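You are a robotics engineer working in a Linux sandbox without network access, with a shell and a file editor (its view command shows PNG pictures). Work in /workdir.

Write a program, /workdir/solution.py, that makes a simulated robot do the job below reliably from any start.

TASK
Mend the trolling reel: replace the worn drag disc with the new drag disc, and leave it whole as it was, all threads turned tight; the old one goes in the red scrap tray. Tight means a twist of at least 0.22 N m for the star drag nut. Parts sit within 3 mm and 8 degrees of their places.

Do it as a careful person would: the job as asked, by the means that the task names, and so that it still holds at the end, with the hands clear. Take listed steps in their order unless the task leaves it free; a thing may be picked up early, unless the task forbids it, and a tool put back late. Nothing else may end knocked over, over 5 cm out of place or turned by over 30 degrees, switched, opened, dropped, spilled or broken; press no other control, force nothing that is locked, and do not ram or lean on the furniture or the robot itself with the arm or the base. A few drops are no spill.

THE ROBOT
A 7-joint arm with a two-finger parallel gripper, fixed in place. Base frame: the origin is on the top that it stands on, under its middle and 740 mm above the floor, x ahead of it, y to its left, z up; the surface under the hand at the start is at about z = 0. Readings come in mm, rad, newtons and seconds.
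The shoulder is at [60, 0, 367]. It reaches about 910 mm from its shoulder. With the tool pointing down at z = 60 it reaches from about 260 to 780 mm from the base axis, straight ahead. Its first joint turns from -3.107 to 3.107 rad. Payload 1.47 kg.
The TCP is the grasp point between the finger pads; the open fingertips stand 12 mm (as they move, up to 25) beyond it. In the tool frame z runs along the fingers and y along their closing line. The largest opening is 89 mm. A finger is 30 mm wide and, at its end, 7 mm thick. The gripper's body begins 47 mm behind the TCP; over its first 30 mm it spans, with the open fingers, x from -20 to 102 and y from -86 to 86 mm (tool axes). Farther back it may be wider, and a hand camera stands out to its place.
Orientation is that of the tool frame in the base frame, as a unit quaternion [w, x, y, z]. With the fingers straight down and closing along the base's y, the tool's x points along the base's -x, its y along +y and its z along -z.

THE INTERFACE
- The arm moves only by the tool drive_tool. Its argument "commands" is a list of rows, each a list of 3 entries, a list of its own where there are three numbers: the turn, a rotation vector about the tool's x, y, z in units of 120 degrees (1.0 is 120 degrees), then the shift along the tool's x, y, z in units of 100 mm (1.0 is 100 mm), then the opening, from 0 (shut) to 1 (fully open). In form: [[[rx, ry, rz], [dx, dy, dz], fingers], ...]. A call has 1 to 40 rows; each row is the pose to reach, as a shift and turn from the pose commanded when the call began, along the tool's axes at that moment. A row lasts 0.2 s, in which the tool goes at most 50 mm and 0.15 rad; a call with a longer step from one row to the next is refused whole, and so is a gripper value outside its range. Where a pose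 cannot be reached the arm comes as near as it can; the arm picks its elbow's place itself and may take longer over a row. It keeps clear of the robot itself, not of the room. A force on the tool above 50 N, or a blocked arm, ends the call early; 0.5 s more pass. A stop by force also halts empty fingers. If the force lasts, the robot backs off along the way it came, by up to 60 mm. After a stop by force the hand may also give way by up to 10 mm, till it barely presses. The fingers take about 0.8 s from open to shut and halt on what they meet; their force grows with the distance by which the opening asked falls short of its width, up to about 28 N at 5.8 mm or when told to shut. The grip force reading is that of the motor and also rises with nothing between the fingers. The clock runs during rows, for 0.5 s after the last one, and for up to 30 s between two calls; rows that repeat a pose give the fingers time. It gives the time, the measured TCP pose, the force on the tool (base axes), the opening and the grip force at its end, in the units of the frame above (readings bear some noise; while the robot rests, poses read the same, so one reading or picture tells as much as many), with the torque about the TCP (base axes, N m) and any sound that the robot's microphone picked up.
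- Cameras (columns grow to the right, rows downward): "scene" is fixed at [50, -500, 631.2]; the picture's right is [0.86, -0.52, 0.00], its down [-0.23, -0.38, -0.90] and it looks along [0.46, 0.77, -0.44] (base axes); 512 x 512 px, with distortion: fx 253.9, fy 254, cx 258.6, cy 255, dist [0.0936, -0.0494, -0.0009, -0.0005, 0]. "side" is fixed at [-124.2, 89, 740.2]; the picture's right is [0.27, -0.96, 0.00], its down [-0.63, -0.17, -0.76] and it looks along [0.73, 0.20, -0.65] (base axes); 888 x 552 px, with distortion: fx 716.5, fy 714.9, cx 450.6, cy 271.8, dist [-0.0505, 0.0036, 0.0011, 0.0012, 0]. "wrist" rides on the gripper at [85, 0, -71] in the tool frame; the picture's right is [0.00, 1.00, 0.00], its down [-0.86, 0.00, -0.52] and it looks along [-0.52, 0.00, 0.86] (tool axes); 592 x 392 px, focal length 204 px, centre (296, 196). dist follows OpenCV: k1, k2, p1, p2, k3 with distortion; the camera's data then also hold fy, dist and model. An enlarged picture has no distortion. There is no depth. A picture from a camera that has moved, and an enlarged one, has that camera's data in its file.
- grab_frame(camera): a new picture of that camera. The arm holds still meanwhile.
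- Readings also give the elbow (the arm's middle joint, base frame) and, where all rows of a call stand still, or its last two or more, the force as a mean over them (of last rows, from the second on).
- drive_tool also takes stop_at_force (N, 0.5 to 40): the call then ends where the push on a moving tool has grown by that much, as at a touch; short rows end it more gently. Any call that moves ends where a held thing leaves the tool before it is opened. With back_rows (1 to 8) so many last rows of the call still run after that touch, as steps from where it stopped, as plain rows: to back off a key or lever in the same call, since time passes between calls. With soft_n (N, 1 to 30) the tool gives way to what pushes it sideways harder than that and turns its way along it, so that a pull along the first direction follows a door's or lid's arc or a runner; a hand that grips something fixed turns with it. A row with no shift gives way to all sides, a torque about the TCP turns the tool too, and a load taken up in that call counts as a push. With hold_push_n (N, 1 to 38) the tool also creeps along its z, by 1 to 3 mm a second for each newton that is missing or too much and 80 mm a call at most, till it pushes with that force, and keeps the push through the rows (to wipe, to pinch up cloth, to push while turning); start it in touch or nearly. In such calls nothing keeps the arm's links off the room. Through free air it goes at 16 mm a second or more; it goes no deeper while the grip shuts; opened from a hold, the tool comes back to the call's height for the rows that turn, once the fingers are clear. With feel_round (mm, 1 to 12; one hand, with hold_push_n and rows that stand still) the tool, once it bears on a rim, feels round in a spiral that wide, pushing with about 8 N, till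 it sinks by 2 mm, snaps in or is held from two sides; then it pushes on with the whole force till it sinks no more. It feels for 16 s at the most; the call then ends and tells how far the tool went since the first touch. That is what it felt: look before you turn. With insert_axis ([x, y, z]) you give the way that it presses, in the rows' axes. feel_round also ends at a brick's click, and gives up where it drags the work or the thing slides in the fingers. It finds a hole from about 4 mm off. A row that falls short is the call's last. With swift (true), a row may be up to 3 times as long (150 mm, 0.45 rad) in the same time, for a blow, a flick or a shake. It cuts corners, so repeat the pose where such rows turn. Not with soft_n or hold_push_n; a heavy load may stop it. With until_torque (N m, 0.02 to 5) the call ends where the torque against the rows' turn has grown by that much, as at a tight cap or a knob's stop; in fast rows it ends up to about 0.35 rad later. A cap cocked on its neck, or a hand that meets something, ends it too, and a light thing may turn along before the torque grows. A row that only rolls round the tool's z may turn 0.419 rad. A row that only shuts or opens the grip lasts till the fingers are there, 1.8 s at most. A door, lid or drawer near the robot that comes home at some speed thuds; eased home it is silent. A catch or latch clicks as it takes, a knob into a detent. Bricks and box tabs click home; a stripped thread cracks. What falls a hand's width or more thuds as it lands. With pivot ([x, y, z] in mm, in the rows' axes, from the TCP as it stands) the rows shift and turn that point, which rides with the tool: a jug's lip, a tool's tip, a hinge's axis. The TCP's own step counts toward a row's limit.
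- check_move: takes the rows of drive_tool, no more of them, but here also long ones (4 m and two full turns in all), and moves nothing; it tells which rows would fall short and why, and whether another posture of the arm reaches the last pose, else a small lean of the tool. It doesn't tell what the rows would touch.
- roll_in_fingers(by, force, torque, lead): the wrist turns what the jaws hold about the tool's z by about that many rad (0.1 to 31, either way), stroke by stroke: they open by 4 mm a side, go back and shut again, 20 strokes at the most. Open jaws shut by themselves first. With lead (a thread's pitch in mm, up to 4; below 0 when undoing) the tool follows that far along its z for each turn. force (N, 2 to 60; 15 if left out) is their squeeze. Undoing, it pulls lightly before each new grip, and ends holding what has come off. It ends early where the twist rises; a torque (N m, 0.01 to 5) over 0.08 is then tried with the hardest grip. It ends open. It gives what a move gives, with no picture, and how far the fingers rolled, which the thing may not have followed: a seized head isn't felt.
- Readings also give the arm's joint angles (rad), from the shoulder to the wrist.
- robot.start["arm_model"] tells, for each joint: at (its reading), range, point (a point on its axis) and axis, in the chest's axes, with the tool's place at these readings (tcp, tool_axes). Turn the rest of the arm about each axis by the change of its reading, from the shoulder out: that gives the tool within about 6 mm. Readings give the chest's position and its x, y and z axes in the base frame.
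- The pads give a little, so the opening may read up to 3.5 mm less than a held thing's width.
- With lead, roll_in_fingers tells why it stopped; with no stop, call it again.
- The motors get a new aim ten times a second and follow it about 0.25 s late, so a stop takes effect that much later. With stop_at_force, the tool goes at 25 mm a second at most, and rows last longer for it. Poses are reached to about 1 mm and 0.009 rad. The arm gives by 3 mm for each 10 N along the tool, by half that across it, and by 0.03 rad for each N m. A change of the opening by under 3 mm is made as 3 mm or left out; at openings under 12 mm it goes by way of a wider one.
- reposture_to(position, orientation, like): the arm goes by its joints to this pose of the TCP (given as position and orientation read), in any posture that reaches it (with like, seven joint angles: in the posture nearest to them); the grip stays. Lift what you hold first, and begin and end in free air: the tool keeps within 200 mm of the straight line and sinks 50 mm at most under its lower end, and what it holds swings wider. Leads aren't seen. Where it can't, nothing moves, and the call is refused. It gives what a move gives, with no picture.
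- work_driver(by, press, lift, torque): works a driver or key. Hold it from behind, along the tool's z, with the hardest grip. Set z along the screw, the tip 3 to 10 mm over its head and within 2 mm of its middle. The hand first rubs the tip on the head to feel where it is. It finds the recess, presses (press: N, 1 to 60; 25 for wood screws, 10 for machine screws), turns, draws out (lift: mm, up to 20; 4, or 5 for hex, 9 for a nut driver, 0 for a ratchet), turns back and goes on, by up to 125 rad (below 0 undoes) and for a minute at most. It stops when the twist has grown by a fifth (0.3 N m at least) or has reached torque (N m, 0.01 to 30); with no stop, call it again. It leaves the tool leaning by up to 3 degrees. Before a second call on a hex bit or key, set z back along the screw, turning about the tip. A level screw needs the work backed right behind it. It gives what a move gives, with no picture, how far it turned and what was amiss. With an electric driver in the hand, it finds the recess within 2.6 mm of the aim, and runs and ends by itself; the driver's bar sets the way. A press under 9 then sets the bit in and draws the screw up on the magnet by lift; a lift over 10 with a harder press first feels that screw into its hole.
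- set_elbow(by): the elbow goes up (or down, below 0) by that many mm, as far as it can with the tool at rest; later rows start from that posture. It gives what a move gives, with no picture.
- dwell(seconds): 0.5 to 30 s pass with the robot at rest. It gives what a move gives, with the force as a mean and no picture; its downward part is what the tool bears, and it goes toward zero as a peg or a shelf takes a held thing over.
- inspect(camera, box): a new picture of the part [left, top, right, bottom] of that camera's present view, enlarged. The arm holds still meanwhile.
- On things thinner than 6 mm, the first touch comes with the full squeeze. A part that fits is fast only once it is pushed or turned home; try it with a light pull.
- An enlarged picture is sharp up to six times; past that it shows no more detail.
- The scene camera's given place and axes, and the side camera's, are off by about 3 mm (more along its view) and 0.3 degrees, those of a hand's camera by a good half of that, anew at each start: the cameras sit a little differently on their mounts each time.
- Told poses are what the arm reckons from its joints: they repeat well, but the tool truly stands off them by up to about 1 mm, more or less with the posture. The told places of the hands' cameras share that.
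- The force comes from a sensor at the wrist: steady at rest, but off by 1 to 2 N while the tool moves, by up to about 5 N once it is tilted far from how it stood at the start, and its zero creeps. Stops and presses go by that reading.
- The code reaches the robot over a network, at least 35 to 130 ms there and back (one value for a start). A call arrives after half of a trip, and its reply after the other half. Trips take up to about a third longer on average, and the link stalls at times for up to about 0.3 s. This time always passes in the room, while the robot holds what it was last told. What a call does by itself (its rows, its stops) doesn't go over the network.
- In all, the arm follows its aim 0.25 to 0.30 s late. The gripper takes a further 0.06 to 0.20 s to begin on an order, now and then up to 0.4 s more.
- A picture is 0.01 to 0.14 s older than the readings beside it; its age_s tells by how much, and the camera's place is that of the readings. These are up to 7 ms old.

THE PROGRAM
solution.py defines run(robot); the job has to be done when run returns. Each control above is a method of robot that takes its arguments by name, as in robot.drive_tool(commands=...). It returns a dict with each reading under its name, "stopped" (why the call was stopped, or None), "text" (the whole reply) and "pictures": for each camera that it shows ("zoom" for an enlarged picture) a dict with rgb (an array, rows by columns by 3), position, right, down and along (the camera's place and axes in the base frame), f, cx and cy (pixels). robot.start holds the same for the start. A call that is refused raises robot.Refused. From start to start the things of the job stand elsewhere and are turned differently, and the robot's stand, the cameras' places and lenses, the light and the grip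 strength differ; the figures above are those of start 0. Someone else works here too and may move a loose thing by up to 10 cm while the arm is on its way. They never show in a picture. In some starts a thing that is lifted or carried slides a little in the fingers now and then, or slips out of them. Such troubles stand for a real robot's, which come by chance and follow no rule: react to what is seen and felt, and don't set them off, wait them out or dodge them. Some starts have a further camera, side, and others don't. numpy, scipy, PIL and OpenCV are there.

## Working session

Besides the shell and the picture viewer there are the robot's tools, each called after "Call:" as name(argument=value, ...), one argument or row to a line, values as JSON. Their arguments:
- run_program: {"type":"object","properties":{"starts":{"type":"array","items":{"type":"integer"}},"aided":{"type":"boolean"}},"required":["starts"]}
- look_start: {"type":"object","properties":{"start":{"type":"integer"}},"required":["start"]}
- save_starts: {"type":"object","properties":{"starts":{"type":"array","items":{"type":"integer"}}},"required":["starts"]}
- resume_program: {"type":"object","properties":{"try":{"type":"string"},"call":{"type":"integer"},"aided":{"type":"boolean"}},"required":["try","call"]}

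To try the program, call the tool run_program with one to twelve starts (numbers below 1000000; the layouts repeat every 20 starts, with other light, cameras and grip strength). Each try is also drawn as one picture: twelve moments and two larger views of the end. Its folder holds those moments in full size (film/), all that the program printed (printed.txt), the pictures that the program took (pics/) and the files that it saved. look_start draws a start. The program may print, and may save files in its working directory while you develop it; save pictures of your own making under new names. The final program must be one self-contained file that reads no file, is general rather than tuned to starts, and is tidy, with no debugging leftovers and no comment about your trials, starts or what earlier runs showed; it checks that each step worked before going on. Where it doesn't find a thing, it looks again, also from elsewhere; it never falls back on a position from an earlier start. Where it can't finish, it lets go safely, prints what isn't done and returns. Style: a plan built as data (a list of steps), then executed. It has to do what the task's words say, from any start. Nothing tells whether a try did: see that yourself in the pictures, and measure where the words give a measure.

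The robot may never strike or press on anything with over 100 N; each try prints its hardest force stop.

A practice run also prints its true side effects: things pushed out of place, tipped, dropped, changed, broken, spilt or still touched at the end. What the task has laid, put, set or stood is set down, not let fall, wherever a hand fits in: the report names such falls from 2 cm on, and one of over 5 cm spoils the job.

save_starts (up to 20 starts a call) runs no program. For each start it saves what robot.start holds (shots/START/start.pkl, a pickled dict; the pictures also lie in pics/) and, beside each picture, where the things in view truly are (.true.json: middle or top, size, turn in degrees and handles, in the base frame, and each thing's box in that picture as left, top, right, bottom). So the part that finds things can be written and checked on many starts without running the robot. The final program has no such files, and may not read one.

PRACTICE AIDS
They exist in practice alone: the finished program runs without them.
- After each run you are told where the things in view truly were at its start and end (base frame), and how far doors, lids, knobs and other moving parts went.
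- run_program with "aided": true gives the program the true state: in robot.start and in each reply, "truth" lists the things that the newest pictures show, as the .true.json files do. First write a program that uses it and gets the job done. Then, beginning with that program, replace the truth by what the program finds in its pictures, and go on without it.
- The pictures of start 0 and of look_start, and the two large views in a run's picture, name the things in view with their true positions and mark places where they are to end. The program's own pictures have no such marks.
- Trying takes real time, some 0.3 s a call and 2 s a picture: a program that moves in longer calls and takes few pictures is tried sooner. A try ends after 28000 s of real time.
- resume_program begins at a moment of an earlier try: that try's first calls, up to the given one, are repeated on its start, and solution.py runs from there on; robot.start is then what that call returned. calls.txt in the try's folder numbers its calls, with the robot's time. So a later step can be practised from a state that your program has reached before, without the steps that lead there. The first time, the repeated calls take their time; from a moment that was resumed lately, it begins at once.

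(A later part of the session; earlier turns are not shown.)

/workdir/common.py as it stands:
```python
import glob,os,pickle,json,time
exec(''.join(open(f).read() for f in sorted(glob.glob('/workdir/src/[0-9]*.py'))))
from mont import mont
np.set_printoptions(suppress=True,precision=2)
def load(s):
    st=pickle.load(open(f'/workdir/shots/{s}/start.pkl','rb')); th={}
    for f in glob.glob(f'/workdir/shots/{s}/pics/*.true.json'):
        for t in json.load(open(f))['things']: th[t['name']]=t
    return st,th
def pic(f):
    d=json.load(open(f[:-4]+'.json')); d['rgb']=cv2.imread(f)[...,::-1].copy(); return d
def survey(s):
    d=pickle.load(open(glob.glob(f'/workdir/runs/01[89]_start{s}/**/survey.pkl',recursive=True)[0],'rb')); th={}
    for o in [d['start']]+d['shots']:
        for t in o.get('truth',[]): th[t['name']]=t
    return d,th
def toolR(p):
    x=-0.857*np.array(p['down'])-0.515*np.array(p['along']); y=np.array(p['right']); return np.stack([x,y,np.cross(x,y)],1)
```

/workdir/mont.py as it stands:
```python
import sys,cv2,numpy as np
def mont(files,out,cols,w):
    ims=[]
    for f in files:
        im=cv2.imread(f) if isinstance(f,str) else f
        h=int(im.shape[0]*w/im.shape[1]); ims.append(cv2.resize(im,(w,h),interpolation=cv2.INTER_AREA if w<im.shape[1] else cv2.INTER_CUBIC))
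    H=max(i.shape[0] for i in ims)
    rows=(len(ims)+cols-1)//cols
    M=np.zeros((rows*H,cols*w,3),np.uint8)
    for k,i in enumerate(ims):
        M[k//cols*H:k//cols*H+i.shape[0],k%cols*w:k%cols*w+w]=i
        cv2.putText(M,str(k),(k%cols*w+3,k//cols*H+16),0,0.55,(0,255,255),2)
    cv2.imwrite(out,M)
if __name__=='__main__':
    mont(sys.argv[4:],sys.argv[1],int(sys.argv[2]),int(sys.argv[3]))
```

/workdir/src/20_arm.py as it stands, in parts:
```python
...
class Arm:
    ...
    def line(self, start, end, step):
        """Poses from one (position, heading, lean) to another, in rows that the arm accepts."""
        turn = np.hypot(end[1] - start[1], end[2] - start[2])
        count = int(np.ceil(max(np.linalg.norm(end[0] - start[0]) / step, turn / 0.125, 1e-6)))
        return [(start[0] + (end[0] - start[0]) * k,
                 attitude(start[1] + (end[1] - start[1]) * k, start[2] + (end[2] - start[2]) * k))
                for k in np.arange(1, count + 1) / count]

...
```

Call:
run_program(
  starts=[0,3,5,6,10,19],
  aided=true,
)

```text
start 0: the program ran to its end; ended at 466 s after 255 calls; force stops 0; side effects: none; picture: runs/020_start0/film.png
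truly, at the start (base frame, mm): new drag disc middle [502.0, 216.0, 17.0], turned -30.0 degrees; reel spool middle [380.0, 285.0, 63.0], turned 0.0 degrees; pressure ring middle [380.0, 285.0, 82.0], turned 0.0 degrees; spacer sleeve middle [380.0, 285.0, 93.0], turned 0.0 degrees; star drag nut middle [380.0, 285.0, 107.0], turned 0.0 degrees; spindle cap middle [380.0, 285.0, 127.0], turned 0.0 degrees; red scrap tray inside top [692.0, 269.0, 4.0], turned -23.0 degrees; leaflet middle [480.0, 503.0, 133.0], turned -16.0 degrees
truly, at the end (base frame, mm): new drag disc middle [380.0, 285.0, 37.0], turned -31.0 degrees; reel spool middle [380.0, 285.0, 63.0], turned 0.0 degrees; pressure ring middle [380.0, 285.0, 82.0], turned 0.0 degrees; spacer sleeve middle [380.0, 285.0, 93.0], turned 0.0 degrees; star drag nut middle [373.0, 97.0, 7.0], turned 86.0 degrees; spindle cap middle [213.0, 333.0, 8.0], turned 63.0 degrees; worn drag disc middle [694.0, 274.0, 7.0], turned 68.0 degrees; red scrap tray inside top [692.0, 269.0, 4.0], turned -23.0 degrees; peg stand middle [502.0, 216.0, 12.0], turned -30.0 degrees; leaflet middle [480.0, 503.0, 133.0], turned -16.0 degrees; red scrap tray middle [692.0, 269.0, 11.0], turned -23.0 degrees
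fit the spool: the reel spool slipped out of the fingers
screw the nut tight: the fingers shut on 0 mm, not on the star drag nut
screw the nut tight: the fingers shut on 0 mm, not on the star drag nut
screw the nut tight: the fingers shut on 0 mm, not on the star drag nut
screw the nut tight: the fingers met something above the star drag nut
Not done: screw the nut tight; push on the cap; move the hand clear

start 3: the program ran to its end; ended at 438 s after 239 calls; force stops 0; side effects: reel star is still touched; picture: runs/020_start3/film.png
truly, at the start (base frame, mm): new drag disc middle [230.0, -495.0, 17.0], turned -106.0 degrees; reel spool middle [285.0, -330.0, 63.0], turned -90.0 degrees; pressure ring middle [285.0, -330.0, 82.0], turned -90.0 degrees; spacer sleeve middle [285.0, -330.0, 93.0], turned -90.0 degrees; star drag nut middle [285.0, -330.0, 107.0], turned -90.0 degrees; spindle cap middle [285.0, -330.0, 127.0], turned -90.0 degrees; red scrap tray inside top [267.0, -670.0, 4.0], turned -69.0 degrees; leaflet middle [543.0, -305.0, 133.0], turned -93.0 degrees; peg stand middle [230.0, -495.0, 12.0], turned -106.0 degrees
truly, at the end (base frame, mm): new drag disc middle [285.0, -330.0, 37.0], turned -166.0 degrees; reel spool middle [285.0, -330.0, 63.0], turned -90.0 degrees; pressure ring middle [285.0, -330.0, 82.0], turned -90.0 degrees; spacer sleeve middle [285.0, -330.0, 93.0], turned -89.0 degrees; star drag nut middle [284.0, -348.0, 153.0], turned -126.0 degrees; spindle cap middle [141.0, -427.0, 8.0], turned -79.0 degrees; worn drag disc middle [266.0, -671.0, 7.0], turned -177.0 degrees; red scrap tray inside top [267.0, -670.0, 4.0], turned -69.0 degrees; peg stand middle [230.0, -495.0, 12.0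], turned -106.0 degrees; leaflet middle [543.0, -305.0, 133.0], turned -93.0 degrees; red scrap tray middle [267.0, -670.0, 11.0], turned -69.0 degrees
screw the nut tight: the star drag nut does not go down the spindle
screw the nut tight: the star drag nut does not go down the spindle
screw the nut tight: the star drag nut does not go down the spindle
screw the nut tight: the star drag nut does not go down the spindle
Not done: screw the nut tight; push on the cap; move the hand clear

start 5: the program ran to its end; ended at 628 s after 316 calls; force stops 0; side effects: none; picture: runs/020_start5/film.png
truly, at the start (base frame, mm): new drag disc middle [558.0, 307.0, 17.0], turned -8.0 degrees; reel spool middle [380.0, 285.0, 63.0], turned 0.0 degrees; pressure ring middle [380.0, 285.0, 82.0], turned 0.0 degrees; spacer sleeve middle [380.0, 285.0, 93.0], turned 0.0 degrees; star drag nut middle [380.0, 285.0, 107.0], turned 0.0 degrees; spindle cap middle [380.0, 285.0, 127.0], turned 0.0 degrees; red scrap tray inside top [561.0, 131.0, 4.0], turned 27.0 degrees; red scrap tray middle [561.0, 131.0, 11.0], turned 27.0 degrees
truly, at the end (base frame, mm): new drag disc middle [380.0, 285.0, 37.0], turned 33.0 degrees; reel spool middle [380.0, 285.0, 63.0], turned 1.0 degrees; pressure ring middle [380.0, 285.0, 82.0], turned 0.0 degrees; spacer sleeve middle [380.0, 285.0, 93.0], turned 0.0 degrees; star drag nut middle [380.0, 285.0, 107.0], turned 115.0 degrees; spindle cap middle [333.0, 117.0, 8.0], turned 23.0 degrees; worn drag disc middle [562.0, 130.0, 7.0], turned -61.0 degrees; red scrap tray inside top [561.0, 131.0, 4.0], turned 27.0 degrees; leaflet middle [447.0, 506.0, 133.0], turned -7.0 degrees; peg stand middle [558.0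, 307.0, 12.0], turned -8.0 degrees; red scrap tray middle [561.0, 131.0, 11.0], turned 27.0 degrees
screw the nut tight: the star drag nut does not go down the spindle
screw the nut tight: the nut does not come tight
screw the nut tight: the star drag nut sticks
screw the nut tight: the star drag nut sticks
Not done: screw the nut tight; push on the cap; move the hand clear

start 6: the program ran to its end; ended at 533 s after 263 calls; force stops 0; side effects: reel star is still touched; picture: runs/020_start6/film.png
truly, at the start (base frame, mm): new drag disc middle [184.0, 627.0, 17.0], turned 58.0 degrees; reel spool middle [102.0, 506.0, 63.0], turned 45.0 degrees; pressure ring middle [102.0, 506.0, 82.0], turned 45.0 degrees; spacer sleeve middle [102.0, 506.0, 93.0], turned 45.0 degrees; star drag nut middle [102.0, 506.0, 107.0], turned 45.0 degrees; spindle cap middle [102.0, 506.0, 127.0], turned 45.0 degrees; red scrap tray inside top [344.0, 558.0, 4.0], turned 38.0 degrees
truly, at the end (base frame, mm): new drag disc middle [103.0, 506.0, 37.0], turned 166.0 degrees; reel spool middle [103.0, 506.0, 63.0], turned 47.0 degrees; pressure ring middle [103.0, 506.0, 82.0], turned 45.0 degrees; spacer sleeve middle [102.0, 505.0, 94.0], turned 45.0 degrees; star drag nut middle [87.0, 493.0, 152.0], turned 135.0 degrees; spindle cap middle [6.0, 362.0, 8.0], turned 98.0 degrees; worn drag disc middle [342.0, 561.0, 7.0], turned 118.0 degrees; red scrap tray inside top [345.0, 558.0, 4.0], turned 38.0 degrees; peg stand middle [184.0, 627.0, 12.0], turned 58.0 degrees; leaflet middle [-112.0, 633.0, 133.0], turned 56.0 degrees; red scrap tray middle [345.0, 558.0, 11.0], turned 38.0 degrees
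screw the nut tight: the star drag nut does not go down the spindle
screw the nut tight: the star drag nut does not go down the spindle
screw the nut tight: the star drag nut does not go down the spindle
screw the nut tight: the star drag nut does not go down the spindle
Not done: screw the nut tight; push on the cap; move the hand clear

start 10: the program ran to its end; ended at 521 s after 269 calls; force stops 0; side effects: reel star is still touched; picture: runs/020_start10/film.png
truly, at the start (base frame, mm): new drag disc middle [312.0, 344.0, 17.0], turned -107.0 degrees; reel spool middle [285.0, 570.0, 63.0], turned -90.0 degrees; pressure ring middle [285.0, 570.0, 82.0], turned -90.0 degrees; spacer sleeve middle [285.0, 570.0, 93.0], turned -90.0 degrees; star drag nut middle [285.0, 570.0, 107.0], turned -90.0 degrees; spindle cap middle [285.0, 570.0, 127.0], turned -90.0 degrees; red scrap tray inside top [403.0, 227.0, 4.0], turned -94.0 degrees
truly, at the end (base frame, mm): new drag disc middle [285.0, 570.0, 37.0], turned 14.0 degrees; reel spool middle [285.0, 570.0, 63.0], turned -90.0 degrees; pressure ring middle [286.0, 570.0, 82.0], turned -90.0 degrees; spacer sleeve middle [285.0, 570.0, 93.0], turned -89.0 degrees; star drag nut middle [287.0, 546.0, 153.0], turned 2.0 degrees; spindle cap middle [142.0, 475.0, 8.0], turned -100.0 degrees; worn drag disc middle [409.0, 227.0, 7.0], turned 105.0 degrees; red scrap tray inside top [403.0, 227.0, 4.0], turned -94.0 degrees; peg stand middle [312.0, 344.0, 12.0], turned -107.0 degrees; leaflet middle [574.0, 540.0, 133.0], turned -89.0 degrees; red scrap tray middle [403.0, 227.0, 11.0], turned -94.0 degrees
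fit the spool: the reel spool slipped out of the fingers
screw the nut tight: the star drag nut does not go down the spindle
screw the nut tight: the star drag nut does not go down the spindle
screw the nut tight: the star drag nut does not go down the spindle
screw the nut tight: the star drag nut does not go down the spindle
Not done: screw the nut tight; push on the cap; move the hand clear

start 19: the program ran to its end; ended at 629 s after 320 calls; force stops 0; side effects: none; picture: runs/020_start19/film.png
truly, at the start (base frame, mm): new drag disc middle [425.0, 168.0, 17.0], turned 36.0 degrees; reel spool middle [280.0, 235.0, 63.0], turned 0.0 degrees; pressure ring middle [280.0, 235.0, 82.0], turned 0.0 degrees; spacer sleeve middle [280.0, 235.0, 93.0], turned 0.0 degrees; star drag nut middle [280.0, 235.0, 107.0], turned 0.0 degrees; spindle cap middle [280.0, 235.0, 127.0], turned 0.0 degrees; red scrap tray inside top [644.0, 207.0, 4.0], turned -3.0 degrees; peg stand middle [425.0, 168.0, 12.0], turned 36.0 degrees
truly, at the end (base frame, mm): new drag disc middle [280.0, 235.0, 37.0], turned -15.0 degrees; reel spool middle [280.0, 235.0, 63.0], turned 0.0 degrees; pressure ring middle [280.0, 235.0, 82.0], turned 0.0 degrees; spacer sleeve middle [280.0, 235.0, 93.0], turned -1.0 degrees; star drag nut middle [280.0, 235.0, 107.0], turned 56.0 degrees; spindle cap middle [329.0, 67.0, 8.0], turned 14.0 degrees; worn drag disc middle [645.0, 211.0, 7.0], turned 99.0 degrees; red scrap tray inside top [645.0, 207.0, 4.0], turned -3.0 degrees; peg stand middle [425.0, 168.0, 12.0], turned 36.0 degrees; leaflet middle [341.0, 455.0, 133.0], turned -1.0 degrees; red scrap tray middle [645.0, 207.0, 11.0], turned -3.0 degrees
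screw the nut tight: the star drag nut does not go down the spindle
screw the nut tight: the nut does not come tight
screw the nut tight: the star drag nut sticks
screw the nut tight: the star drag nut sticks
Not done: screw the nut tight; push on the cap; move the hand clear
```

```bash
cd /workdir; sed -i 's/stop_at=/sf=/' runs/020*/log.txt; cat > lg.sh <<'E'
#!/bin/bash
# lg.sh run from to [width]
awk -v a="$2" -v b="$3" 'index($0,"== " a)==1{p=1} b!=""&&index($0,"== " b)==1{p=0} p' /workdir/runs/$1*/log.txt | sed -e 's/stop_at=/sf=/; s/ j3,7 / j/' -e "s/the commanded pose now lies on the row's line.*/[line]/" -e 's/the commanded pose is now the measured one/[meas]/' | cut -c1-${4:-200}
E
chmod +x lg.sh; ./lg.sh 020_start5 "screw the nut" "" 260 | head -90
```

```text
== screw the nut tight
 199 drive11  t404 p[170.7,264.2,164.9] F[0.0,-0.2,-0.3] Tz0.00 w88.8 j-0.5 0.2
 200 grab_ camera=wrist | new  [380,285,37] y33 t0; spool [380,285,63] y1 t0; ring [380,285,82] y0 t0; sleeve [380,285,93] y0 t0; nut [196,326,7] y158 t0; cap [333,117,8] y23 t0; stand [558,307,12] y-8 t0; tray [561,131,11] y27 t0
   FOUND star drag nut [186.7 328. ] foot 0.0 turn 8
   HEADING 128 (bearing 69)
 201 drive14  t407 p[187.2,328.5,53.4] F[0.0,-0.1,-0.4] Tz0.00 w55.6 j-0.4 -1.5
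 202 drive9 sf=5 t409 p[186.6,328.6,25.4] F[-0.1,-0.2,-0.4] Tz-0.01 w55.6 j-0.2 -1.6
 203 drive1  t411 p[186.6,328.6,25.5] F[0.1,-0.1,-0.2] Tz-0.01 w44.0 j-0.2 -1.6
 204 drive3 sf=10 t412 p[186.6,328.3,40.9] F[0.0,0.1,-0.3] Tz0.00 w44.0 j-0.3 -1.6
 205 drive26  t418 p[380.4,284.3,164.9] F[-0.2,-0.3,-0.6] Tz-0.01 w44.0 j-0.9 0.5
 206 drive13 sf=4 t420 p[380.5,284.5,152.8] F[-0.3,-0.3,0.5] Tz0.00 w44.0 j-0.9 0.4 | stopped in row 5: the force on the tool changed by as much as was asked; [line]
 207 drive1  t420 p[379.7,284.9,152.7] F[0.1,-0.1,-0.1] Tz0.00 w44.0 j-0.9 0.4
 208 drive3 hold_pu=6 feel_ro=4 t427 p[375.5,287.1,147.7] F[-0.2,-0.1,0.7] Tz0.00 w44.0 j-0.9 0.4 | the tool went since the first touch: [-4.5,2.0,-5.1] / stopped in row 3: it sank and bears again,or is held from two sides; [meas]
 209 drive1  t428 p[375.6,287.4,147.7] F[0.0,0.0,0.2] Tz0.00 w44.0 j-0.9 0.4
 210 drive1 sf=10 t428 p[375.1,287.5,149.6] F[0.2,-0.2,-0.8] Tz0.00 w44.0 j-0.9 0.4
 211 drive10 sf=4 t430 p[375.5,287.7,147.1] F[-0.2,0.0,-0.2] Tz-0.01 w44.0 j-0.9 0.4 | stopped in row 3: the force on the tool changed by as much as was asked; [line]
 212 drive1  t430 p[375.5,287.7,147.1] F[-0.2,0.0,-0.6] Tz-0.01 w44.0 j-0.9 0.4
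 213 drive3 hold_pu=6 feel_ro=4 t448 p[369.1,286.3,120.0] F[0.3,0.1,-0.3] Tz-0.01 w44.0 j-0.8 0.4 | the tool went since the first touch: [-6.4,-1.5,-27.5] / stopped in row 3: it sank and bears again,or is held from two sides; [meas]
 214 drive1  t449 p[369.0,286.4,120.0] F[0.0,0.0,0.3] Tz-0.01 w44.0 j-0.8 0.4
 215 drive1 sf=10 t450 p[368.9,286.5,121.9] F[-0.2,0.0,-0.6] Tz0.00 w44.0 j-0.8 0.4
 216 drive4 sf=4 t451 p[369.5,286.2,126.4] F[-0.2,-0.2,-0.5] Tz0.00 w44.0 j-0.8 0.4
!! TROUBLE the star drag nut does not go down the spindle
 217 grab_ camera=wrist | new  [380,285,37] y33 t0; spool [380,285,63] y1 t0; ring [380,285,82] y0 t0; sleeve [380,285,93] y0 t0; nut [361,286,108] y30 t2; cap [333,117,8] y23 t0; stand [558,307,12] y-8 t0; tray [561,131,11] y27 t0
 218 grab_ camera=scene | new  [380,285,37] y33 t0; spool [380,285,63] y1 t0; ring [380,285,82] y0 t0; sleeve [380,285,93] y0 t0; nut [361,286,108] y30 t2; cap [333,117,8] y23 t0; worn [562,130,7] y-61 t0; stand [558,307,12] y-8 t0; tray [561,131,11] y27 t0
 219 drive9 sf=15 t454 p[369.9,286.2,170.3] F[-0.3,-0.4,-0.8] Tz0.00 w44.0 j-0.9 0.6
 220 drive3 sf=10 t455 p[369.8,286.5,185.3] F[-0.4,-0.1,-0.7] Tz0.00 w44.0 j-1.0 0.6
 221 drive4  t456 p[380.1,284.4,164.6] F[0.1,0.1,-0.5] Tz-0.02 w44.0 j-0.9 0.5
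 222 drive13 sf=4 t458 p[380.5,285.0,152.4] F[-0.3,-0.2,0.1] Tz-0.01 w44.0 j-0.9 0.5 | stopped in row 5: the force on the tool changed by as much as was asked; [line]
 223 drive1  t459 p[380.7,285.0,152.4] F[-0.2,-0.2,-0.3] Tz-0.01 w44.0 j-0.9 0.5
 224 drive3 hold_pu=6 feel_ro=4 t474 p[387.8,284.8,132.9] F[0.2,-0.2,0.0] Tz0.00 w44.0 j-0.8 0.4 | the tool went since the first touch: [6.8,-0.5,-19.6] / stopped in row 3: it sank and bears again,or is held from two sides; [meas]
 225 drive1  t474 p[387.8,284.8,132.9] F[0.3,-0.1,-0.3] Tz0.01 w44.0 j-0.8 0.4
 226 drive1 sf=10 t475 p[388.0,284.7,135.0] F[0.0,-0.5,-0.3] Tz0.00 w44.0 j-0.8 0.4
 227 drive6 sf=4 t477 p[388.3,285.1,132.9] F[-0.3,-0.1,0.1] Tz0.00 w44.0 j-0.8 0.4 | stopped in row 4: the force on the tool changed by as much as was asked; [line]
 228 drive1  t477 p[388.3,285.1,132.9] F[-0.1,-0.2,-0.3] Tz0.00 w44.0 j-0.8 0.4
 229 drive1  t478 p[388.2,285.1,132.8] F[-0.2,0.0,-0.3] Tz0.00 w55.6 j-0.8 0.4
 230 drive7  t480 p[387.7,284.5,132.6] F[-1.5,-0.8,-0.3] Tz0.00 w56.0 j-0.4 -1.5
 231 drive1  t482 p[382.4,282.2,131.6] F[-12.2,-5.6,4.5] Tz0.04 w43.2 j-0.4 -1.5
 232 drive1  t483 p[382.4,282.2,131.6] F[-12.8,-6.3,6.8] Tz0.04 w43.2 j-0.4 -1.5
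 233 drive9 until_t=0.15 t485 p[379.6,285.9,130.9] F[-19.5,-3.0,8.0] Tz0.01 w42.4 j-0.9 1.3
 234 drive1  t486 p[379.6,285.9,130.9] F[-16.0,-0.8,3.9] Tz-0.03 w42.4 j-0.9 1.3
 235 drive4 sf=4 t487 p[379.6,285.9,130.9] F[-1.3,-0.9,-0.4] Tz-0.02 w42.4 j-0.9 1.3 | stopped in row 3: the force on the tool changed by as much as was asked; [line]
 236 drive1  t488 p[379.5,285.9,130.9] F[-1.0,-0.7,-0.1] Tz-0.01 w42.4 j-0.9 1.3
 237 drive2  t490 p[379.5,285.9,130.9] F[1.3,0.7,-0.6] Tz0.00 w42.4 j-0.9 1.3
 238 drive1  t492 p[379.6,286.0,132.8] F[-0.1,0.1,-0.4] Tz0.01 w56.0 j-0.9 1.3
 239 drive9  t494 p[379.3,285.8,132.0] F[-0.1,-0.2,-0.8] Tz0.00 w56.0 j-0.4 -1.5
 240 drive1  t496 p[379.4,285.8,132.2] F[-0.2,-0.3,-0.5] Tz0.00 w42.4 j-0.4 -1.5
 241 drive9 until_t=0.15 t499 p[380.5,283.7,131.6] F[0.8,-2.9,-0.6] Tz0.02 w42.4 j-0.9 1.3
 242 drive1  t500 p[379.7,286.0,131.6] F[0.2,0.1,-0.7] Tz-0.01 w56.0 j-0.9 1.3
 243 drive9  t502 p[379.4,285.8,131.6] F[-0.5,-0.3,-0.5] Tz0.00 w56.0 j-0.4 -1.5
 244 drive1  t504 p[379.5,286.0,131.7] F[-0.2,-0.1,-0.6] Tz-0.01 w42.0 j-0.4 -1.5
 245 drive9 until_t=0.15 t506 p[380.5,283.8,131.0] F[0.2,-4.6,0.4] Tz0.04 w42.0 j-0.9 1.4
 246 drive1  t508 p[380.6,283.8,131.1] F[-0.1,0.0,-0.4] Tz0.01 w55.6 j-0.9 1.4
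 247 drive9  t510 p[380.1,286.1,131.4] F[-0.3,-0.3,-0.2] Tz0.00 w55.6 j-0.4 -1.5
 248 drive1  t512 p[379.7,285.8,131.5] F[-0.2,-0.8,-0.2] Tz-0.01 w42.0 j-0.4 -1.5
 249 drive9 until_t=0.15 t514 p[380.7,283.7,130.7] F[0.9,-4.5,0.1] Tz0.02 w42.0 j-0.9 1.3
 250 drive1  t516 p[380.6,283.7,130.7] F[0.1,0.0,-0.4] Tz-0.01 w55.6 j-0.9 1.3
 251 drive9  t518 p[379.5,285.6,130.7] F[-0.1,-0.1,-0.3] Tz0.00 w55.6 j-0.3 -1.5
 252 drive1  t520 p[379.7,285.7,130.9] F[-0.3,-0.3,-0.3] Tz0.00 w42.4 j-0.3 -1.5
 253 drive9 until_t=0.15 t522 p[380.6,283.9,130.3] F[0.5,-5.7,0.2] Tz0.03 w42.4 j-0.9 1.3
 254 drive1  t524 p[380.6,283.9,130.3] F[-0.2,0.0,-0.4] Tz0.01 w56.0 j-0.9 1.3
 255 drive9  t526 p[379.0,286.0,129.4] F[-0.4,-0.2,-0.4] Tz0.01 w56.0 j-0.3 -1.5
 256 drive1  t528 p[379.2,286.2,129.7] F[-0.4,-0.2,-0.1] Tz0.00 w42.4 j-0.3 -1.5
 257 drive9 until_t=0.15 t531 p[381.0,283.2,129.0] F[0.2,-4.9,0.6] Tz0.03 w42.4 j-0.9 1.3
 258 drive1  t532 p[381.0,283.2,129.0] F[-0.1,0.0,-0.6] Tz0.00 w56.0 j-0.9 1.3
 259 drive9  t535 p[379.9,286.1,129.3] F[-0.2,-0.1,-0.8] Tz0.01 w56.0 j-0.4 -1.5
 260 drive1  t536 p[379.7,285.9,129.3] F[-0.4,-0.3,-0.3] Tz-0.01 w42.4 j-0.4 -1.5
 261 drive9 until_t=0.15 t539 p[380.6,283.7,128.4] F[1.1,-4.9,-0.5] Tz0.04 w42.4 j-0.9 1.4
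 262 drive1  t540 p[380.6,283.8,128.5] F[-0.4,-0.2,-0.6] Tz0.00 w56.0 j-0.9 1.4
 263 drive9  t543 p[379.9,285.9,129.0] F[-0.2,-0.2,-0.8] Tz0.02 w56.0 j-0.3 -1.5
 264 drive1  t545 p[379.7,285.8,129.1] F[-0.3,-0.5,-0.4] Tz0.00 w42.4 j-0.3 -1.5
 265 drive9 until_t=0.15 t547 p[380.7,283.8,128.4] F[1.2,-5.2,-0.3] Tz0.01 w42.4 j-0.9 1.3
 266 drive1  t548 p[380.6,283.9,128.4] F[-0.1,0.0,-0.5] Tz0.00 w56.0 j-0.9 1.3
 267 drive9  t551 p[379.3,286.7,128.2] F[-0.1,0.0,-0.5] Tz0.01 w56.0 j-0.3 -1.5
 268 drive1  t553 p[379.6,285.8,128.4] F[-0.7,-0.6,-0.1] Tz0.01 w42.4 j-0.3 -1.5
 269 drive9 until_t=0.15 t555 p[380.7,283.4,127.6] F[0.9,-4.7,0.0] Tz0.01 w42.4 j-0.9 1.4
 270 drive1  t557 p[380.6,283.4,127.6] F[-0.3,0.3,-0.8] Tz0.00 w56.0 j-0.9 1.4
 271 drive9  t559 p[380.3,286.2,127.8] F[-0.1,0.0,-0.5] Tz0.00 w56.0 j-0.3 -1.5
 272 drive1  t561 p[379.3,286.4,127.6] F[-0.4,0.2,-0.4] Tz-0.02 w42.8 j-0.3 -1.5
 273 drive9 until_t=0.15 t563 p[380.9,283.0,127.0] F[0.1,-5.0,0.9] Tz0.04 w42.8 j-0.8 1.4
 274 drive1  t565 p[380.9,283.0,127.0] F[0.0,0.2,-0.4] Tz0.01 w56.0 j-0.8 1.4
 275 drive9  t567 p[379.2,286.5,126.5] F[-0.4,-0.4,-0.3] Tz0.00 w56.0 j-0.3 -1.5
 276 drive1  t569 p[379.4,286.2,126.6] F[-0.1,-0.2,-0.4] Tz-0.02 w42.8 j-0.3 -1.5
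 277 drive9 until_t=0.15 t572 p[380.6,283.6,125.8] F[1.2,-4.8,0.5] Tz0.01 w42.8 j-0.8 1.4
 278 drive1  t573 p[380.6,283.5,125.8] F[-0.3,0.1,-0.5] Tz0.01 w56.0 j-0.8 1.4
 279 drive9  t576 p[379.3,286.1,126.2] F[0.1,0.2,-0.7] Tz0.01 w56.0 j-0.3 -1.5
 280 drive1  t577 p[379.3,286.1,126.2] F[0.4,0.2,-0.4] Tz-0.03 w42.8 j-0.3 -1.5
 281 drive9 until_t=0.15 t580 p[381.0,283.4,125.8] F[2.2,0.4,-0.8] Tz-0.21 w42.4 j-0.8 1.3 | stopped in row 9: the torque grew by the amount asked; [meas]
 282 drive1  t581 p[380.9,283.4,125.7] F[-0.1,-0.1,-0.8] Tz-0.01 w56.0 j-0.8 1.3
 283 drive1  t583 p[381.0,283.4,125.8] F[-0.1,-0.4,-0.7] Tz0.04 w42.8 j-0.8 1.3
 284 drive1  t584 p[380.9,283.4,125.8] F[0.0,-0.2,-0.6] Tz-0.02 w56.0 j-0.8 1.3
```

```bash
cd /workdir && wc -l src/*.py dev.py common.py && cat src/00_head.py src/10_const.py src/20_arm.py
```

```text
   14 src/00_head.py
   58 src/10_const.py
  190 src/20_arm.py
  224 src/30_view.py
  405 src/40_job.py
   48 src/50_plan.py
   61 dev.py
   18 common.py
 1018 total
"""Mend the trolling reel: strip its spindle, swap the drag disc, build it up again.

Lengths are in mm and angles in rad, in the base frame unless a name says otherwise.
The hand's *heading* is the direction of the tool's x (the camera's side) seen from
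above; its *lean* tips the hand's body towards that side, about the jaws' closing line.
"""
from contextlib import suppress
from dataclasses import dataclass

import cv2
import numpy as np
from scipy import ndimage
from scipy.spatial.transform import Rotation

SHOULDER = np.array([60.0, 0.0])
MAX_REACH = 760.0
MAX_OPENING = 89.0
ROW_TURN, ROW_SHIFT, ROWS_A_CALL = np.radians(120), 100.0, 36
CAMERA_OUT = 85.0        # the hand camera's place along the tool's x
FINGERS_BELOW = 0.06     # the fingers show below this slope in the hand camera

SURVEY_HEIGHT = 380.0    # of the TCP, over everything on the table
CLEAR_HEIGHT = 145.0     # what is above this passes over the spindle
SPINDLE_TOP = 127.0
DISC_LEAN = np.radians(30)  # upright, the palm would meet the spindle before a disc is home
JAW_PLAY = 14.0          # the jaws open this much wider than a part
THIRD = 2 * np.pi / 3
PITCH, THREAD_TURNS = 1.25, 6.0
TIGHT = 0.4              # N m, with a margin over the 0.22 asked for
TRAY_SIZE, TRAY_RIM, TRAY_FLOOR = (90.0, 110.0), 22.0, 4.0
TABLE = (160, 139, 102)


@dataclass(frozen=True)
class Part:
    name: str
    seat: float      # height of its middle in the whole reel
    height: float
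    radius: float
    width: float     # between the jaws
    hold: tuple      # its middle in the tool frame when it is held
    rim: tuple       # (radius, foot, top) of its clearest round outline, above its underside
    looks: tuple     # cylinders (radius, foot, top, colour) above its underside, from the bottom up
    lean: float = 0.0
    sides: int = 0   # ways in which the jaws can take it; 0 for any


CAP = Part("spindle cap", 127, 16, 8, 16, (0, 0, 19.5), (8, 0, 12),
           ((8, 0, 15, (150, 45, 40)),))
NUT = Part("star drag nut", 107, 14, 22, 42, (0, 0, 18.5), (12, 12, 14),
           ((22, 0, 14, (115, 100, 75)), (13, 0, 14, (35, 33, 30))), sides=6)
SLEEVE = Part("spacer sleeve", 93, 14, 10, 20, (0, 0, 20.3), (10, 0, 14),
              ((10, 0, 14, (150, 148, 140)), (5, 14, 14, (90, 85, 70))))
RING = Part("pressure ring", 82, 8, 16, 31, (0, 0, 22.4), (15.6, 0, 8),
            ((16, 0, 8, (125, 122, 115)), (5, 8, 8, (100, 88, 65))))
SPOOL = Part("reel spool", 63, 46, 50, 36, (0, 0, 29.5), (50, 22, 26),
             ((50, 0, 26, (125, 100, 40)), (18, 26, 38, (120, 85, 25)), (5, 38, 38, (40, 30, 10))), sides=2)
WORN_DISC = Part("worn drag disc", 37, 6, 24, 46.5, (5, 0, 17.2), (23.4, 0, 6),
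                 ((23.4, 0, 6, (60, 42, 28)),), lean=DISC_LEAN)
NEW_DISC = Part("new drag disc", 37, 6, 24, 46.5, (5.8, 0, 18.6), (23.4, 0, 6),
                ((23.4, 0, 6, (175, 140, 90)), (5, 6, 6, (90, 58, 35))), lean=DISC_LEAN)

STAND_RADIUS, STAND_TOP = 34.0, 14.0
STAND_MODEL = [(50, 0, 0, TABLE), (STAND_RADIUS, 0, 6, (90, 60, 38)), (23.4, 14, 20, (175, 140, 90)),
               (5, 20, 24, (90, 58, 35))]
REEL_MODEL = [
    (110, 0, 0, TABLE), (68, 0, 18, (93, 64, 38)), (56, 18, 34, (32, 23, 14)),
    (50, 40, 43, (50, 42, 15)), (44, 43, 62, (64, 78, 30)), (50, 62, 66, (125, 103, 50)),
    (18, 66, 78, (110, 79, 28)), (16, 78, 86, (112, 97, 68)), (10, 86, 100, (132, 124, 112)),
    (17, 100, 114, (68, 58, 47)), (8, 119, 135, (142, 62, 48)),
]

# ---------------------------------------------------------------- geometry


def wrap(angle, period=2 * np.pi):
    return (angle + period / 2) % period - period / 2


def unit(angle):
    return np.array([np.cos(angle), np.sin(angle)])


def at(xy, z):
    return np.array([xy[0], xy[1], z], float)


def distance(a, b):
    """Distance seen from above."""
    return np.linalg.norm(np.asarray(a)[..., :2] - np.asarray(b)[..., :2], axis=-1)


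def bearing(place):
    """Direction from the shoulder: the heading at which the wrist is mid-range."""
    return np.arctan2(place[1] - SHOULDER[1], place[0] - SHOULDER[0])


def attitude(heading, lean=0.0):
    """The tool's axes, as columns."""
    return Rotation.from_euler("ZXY", [heading, np.pi, -lean]).as_matrix()


def fingertip(opening):
    """How far the fingertips stand beyond the TCP; they swing forward as they shut."""
    return np.interp(opening, [20, 32, 42, 48, 56, 70, 89], [25.3, 24.8, 24.1, 23.2, 22.0, 18.7, 12.2])


# ---------------------------------------------------------------- the arm


class Arm:
    """Absolute moves on top of drive_tool, whose rows count from the commanded pose."""

    def __init__(self, robot):
        self.robot = robot
        self.reading = robot.start
        self.jaws = min(1.0, self.width / MAX_OPENING)
        self.aim, self.aim_axes = self.position, self.axes

    @property
    def position(self):
        return np.array(self.reading["position"], float)

    @property
    def axes(self):
        w, x, y, z = self.reading["orientation"]
        return Rotation.from_quat([x, y, z, w]).as_matrix()

    @property
    def width(self):
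        return self.reading["width"]

    @property
    def twist(self):
        return self.reading["ft_torque"][2]

    @property
    def heading(self):
        """The heading, unwound so that it also tells which way the wrist is rolled."""
        rough = bearing(self.position) - self.reading["joint angles"][6]
        return rough + wrap(np.arctan2(self.aim_axes[0, 1], -self.aim_axes[1, 1]) - rough)

    @property
    def lean(self):
        return np.arctan2(-self.aim_axes[2, 0], -self.aim_axes[2, 2])

    def row(self, position, axes):
        turn = Rotation.from_matrix(self.aim_axes.T @ axes).as_rotvec()
        shift = self.aim_axes.T @ (position - self.aim)
        return [(turn / ROW_TURN).tolist(), (shift / ROW_SHIFT).tolist(), self.jaws]

    def drive(self, rows, **options):
        """Run rows; tells whether they ran to their end."""
        self.reading = self.robot.drive_tool(commands=rows, **options)
        return not self.reading["stopped"]

    def trust_reading(self, share=1.0):
        """Draw the record of the commanded pose towards the measured one."""
        self.aim = self.aim + share * (self.position - self.aim)
        turn = Rotation.from_matrix(self.aim_axes.T @ self.axes).as_rotvec()
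        self.aim_axes = self.aim_axes @ Rotation.from_rotvec(share * turn).as_matrix()

    def follow(self, poses, **options):
        """Go through poses, one a row; tells whether the last one was reached."""
        for first in range(0, len(poses), ROWS_A_CALL):
            batch = poses[first:first + ROWS_A_CALL]
            if self.drive([self.row(*pose) for pose in batch], **options):
                self.aim, self.aim_axes = batch[-1]
                continue
            if "row's line" in self.reading["stopped"]:
                line = batch[-1][0] - self.aim
                self.aim = self.aim + line * ((self.position - self.aim) @ line) / max(line @ line, 1e-6)
            else:
                self.trust_reading()
            return False
        return True

    def line(self, start, end, step):
        """Poses from one (position, heading, lean) to another, in rows that the arm accepts."""
        turn = np.hypot(end[1] - start[1], end[2] - start[2])
        count = int(np.ceil(max(np.linalg.norm(end[0] - start[0]) / step, turn / 0.125, 1e-6)))
        return [(start[0] + (end[0] - start[0]) * k,
                 attitude(start[1] + (end[1] - start[1]) * k, start[2] + (end[2] - start[2]) * k))
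                for k in np.arange(1, count + 1) / count]

    def route(self, stops, step):
        poses, here = [], (self.aim, self.heading, self.lean)
        for position, heading, lean in stops:
            if heading is None:
                heading = here[1]
            else:
                heading = bearing(position) + wrap(heading - bearing(position))
            there = (np.asarray(position, float), heading, here[2] if lean is None else lean)
            poses += self.line(here, there, step)
            poses.append(poses[-1])
            here = there
        return poses

    def travel(self, *stops, step=40.0):
        """Go through free air by way of stops (position, heading, lean); None keeps an angle."""
        done = self.follow(self.route(stops, step))
        if done:
            off = np.linalg.norm(self.position - self.aim)
            self.trust_reading(1.0 if off > 2.0 else 0.25)
            done = off < 8.0
        return done

    def can_reach(self, position, heading, lean):
        poses = self.route([(at(position, self.aim[2]), heading, lean)], 400.0)[::-4][::-1]
        rows = [self.row(*pose) for pose in poses + [(position, poses[-1][1])]]
        return "would fall short" not in self.robot.check_move(commands=rows)

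    def slide(self, position, force, gently=0.0):
        """Go straight till the push has grown by force, the last mm gently; tells whether it arrived."""
        way = np.asarray(position, float) - self.aim
        length = max(np.linalg.norm(way), 1e-6)
        brisk = max(length - gently, 0.0)
        marks = np.concatenate([np.linspace(0, brisk, int(np.ceil(brisk / 5)) + 1)[1:],
                                np.linspace(brisk, length, int(np.ceil((length - brisk) / 1.5)) + 1)[1:]])
        return self.follow([(self.aim + way * mark / length, self.aim_axes) for mark in marks], stop_at_force=force)

    def rise(self, by, force, gently=0.0):
        return self.slide(self.aim + (0, 0, by), force, gently)

    def roll(self, by, rise=0.0, step=0.4, **options):
        """Turn the upright hand, anticlockwise from above; tells whether it went all the way."""
        count = int(np.ceil(abs(by) / step - 1e-6)) or 1
        rows = [[[0, 0, -by * k / count / ROW_TURN], [0, 0, -rise * k / count / ROW_SHIFT], self.jaws]
                for k in range(1, count + 1)]
        if not self.drive(rows + rows[-1:], **options):
            self.trust_reading()
            return False
        self.aim = self.aim + (0, 0, rise)
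        self.aim_axes = self.aim_axes @ Rotation.from_rotvec([0, 0, -by]).as_matrix()
        return True

    def press(self, force, **options):
        """Bear straight down with this force."""
        self.drive([self.row(self.aim, self.aim_axes)] * 3, hold_push_n=force,
                   insert_axis=(-self.aim_axes[2]).tolist(), **options)
        self.trust_reading()

    def set_jaws(self, opening):
        """The opening for the rows to come."""
        self.jaws = float(np.clip(opening / MAX_OPENING, 0.0, 1.0))

    def grip(self, opening):
        self.set_jaws(opening)
        self.drive([self.row(self.aim, self.aim_axes)])

    def tuck_elbow(self):
        """Bring the elbow back over the line from shoulder to hand, with the hand where it is."""
        joints, ahead = self.reading["joint angles"], bearing(self.position)
        swing = (np.array(self.reading["elbow"][:2]) - SHOULDER) @ unit(ahead + np.pi / 2)
        if abs(swing) > 45 or abs(joints[2]) > 0.6:
            with suppress(self.robot.Refused):
                self.reading = self.robot.reposture_to(
                    position=self.reading["position"], orientation=self.reading["orientation"],
                    like=[ahead, 0, 0, joints[3], 0, joints[5], ahead - self.heading])
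                self.trust_reading()
```

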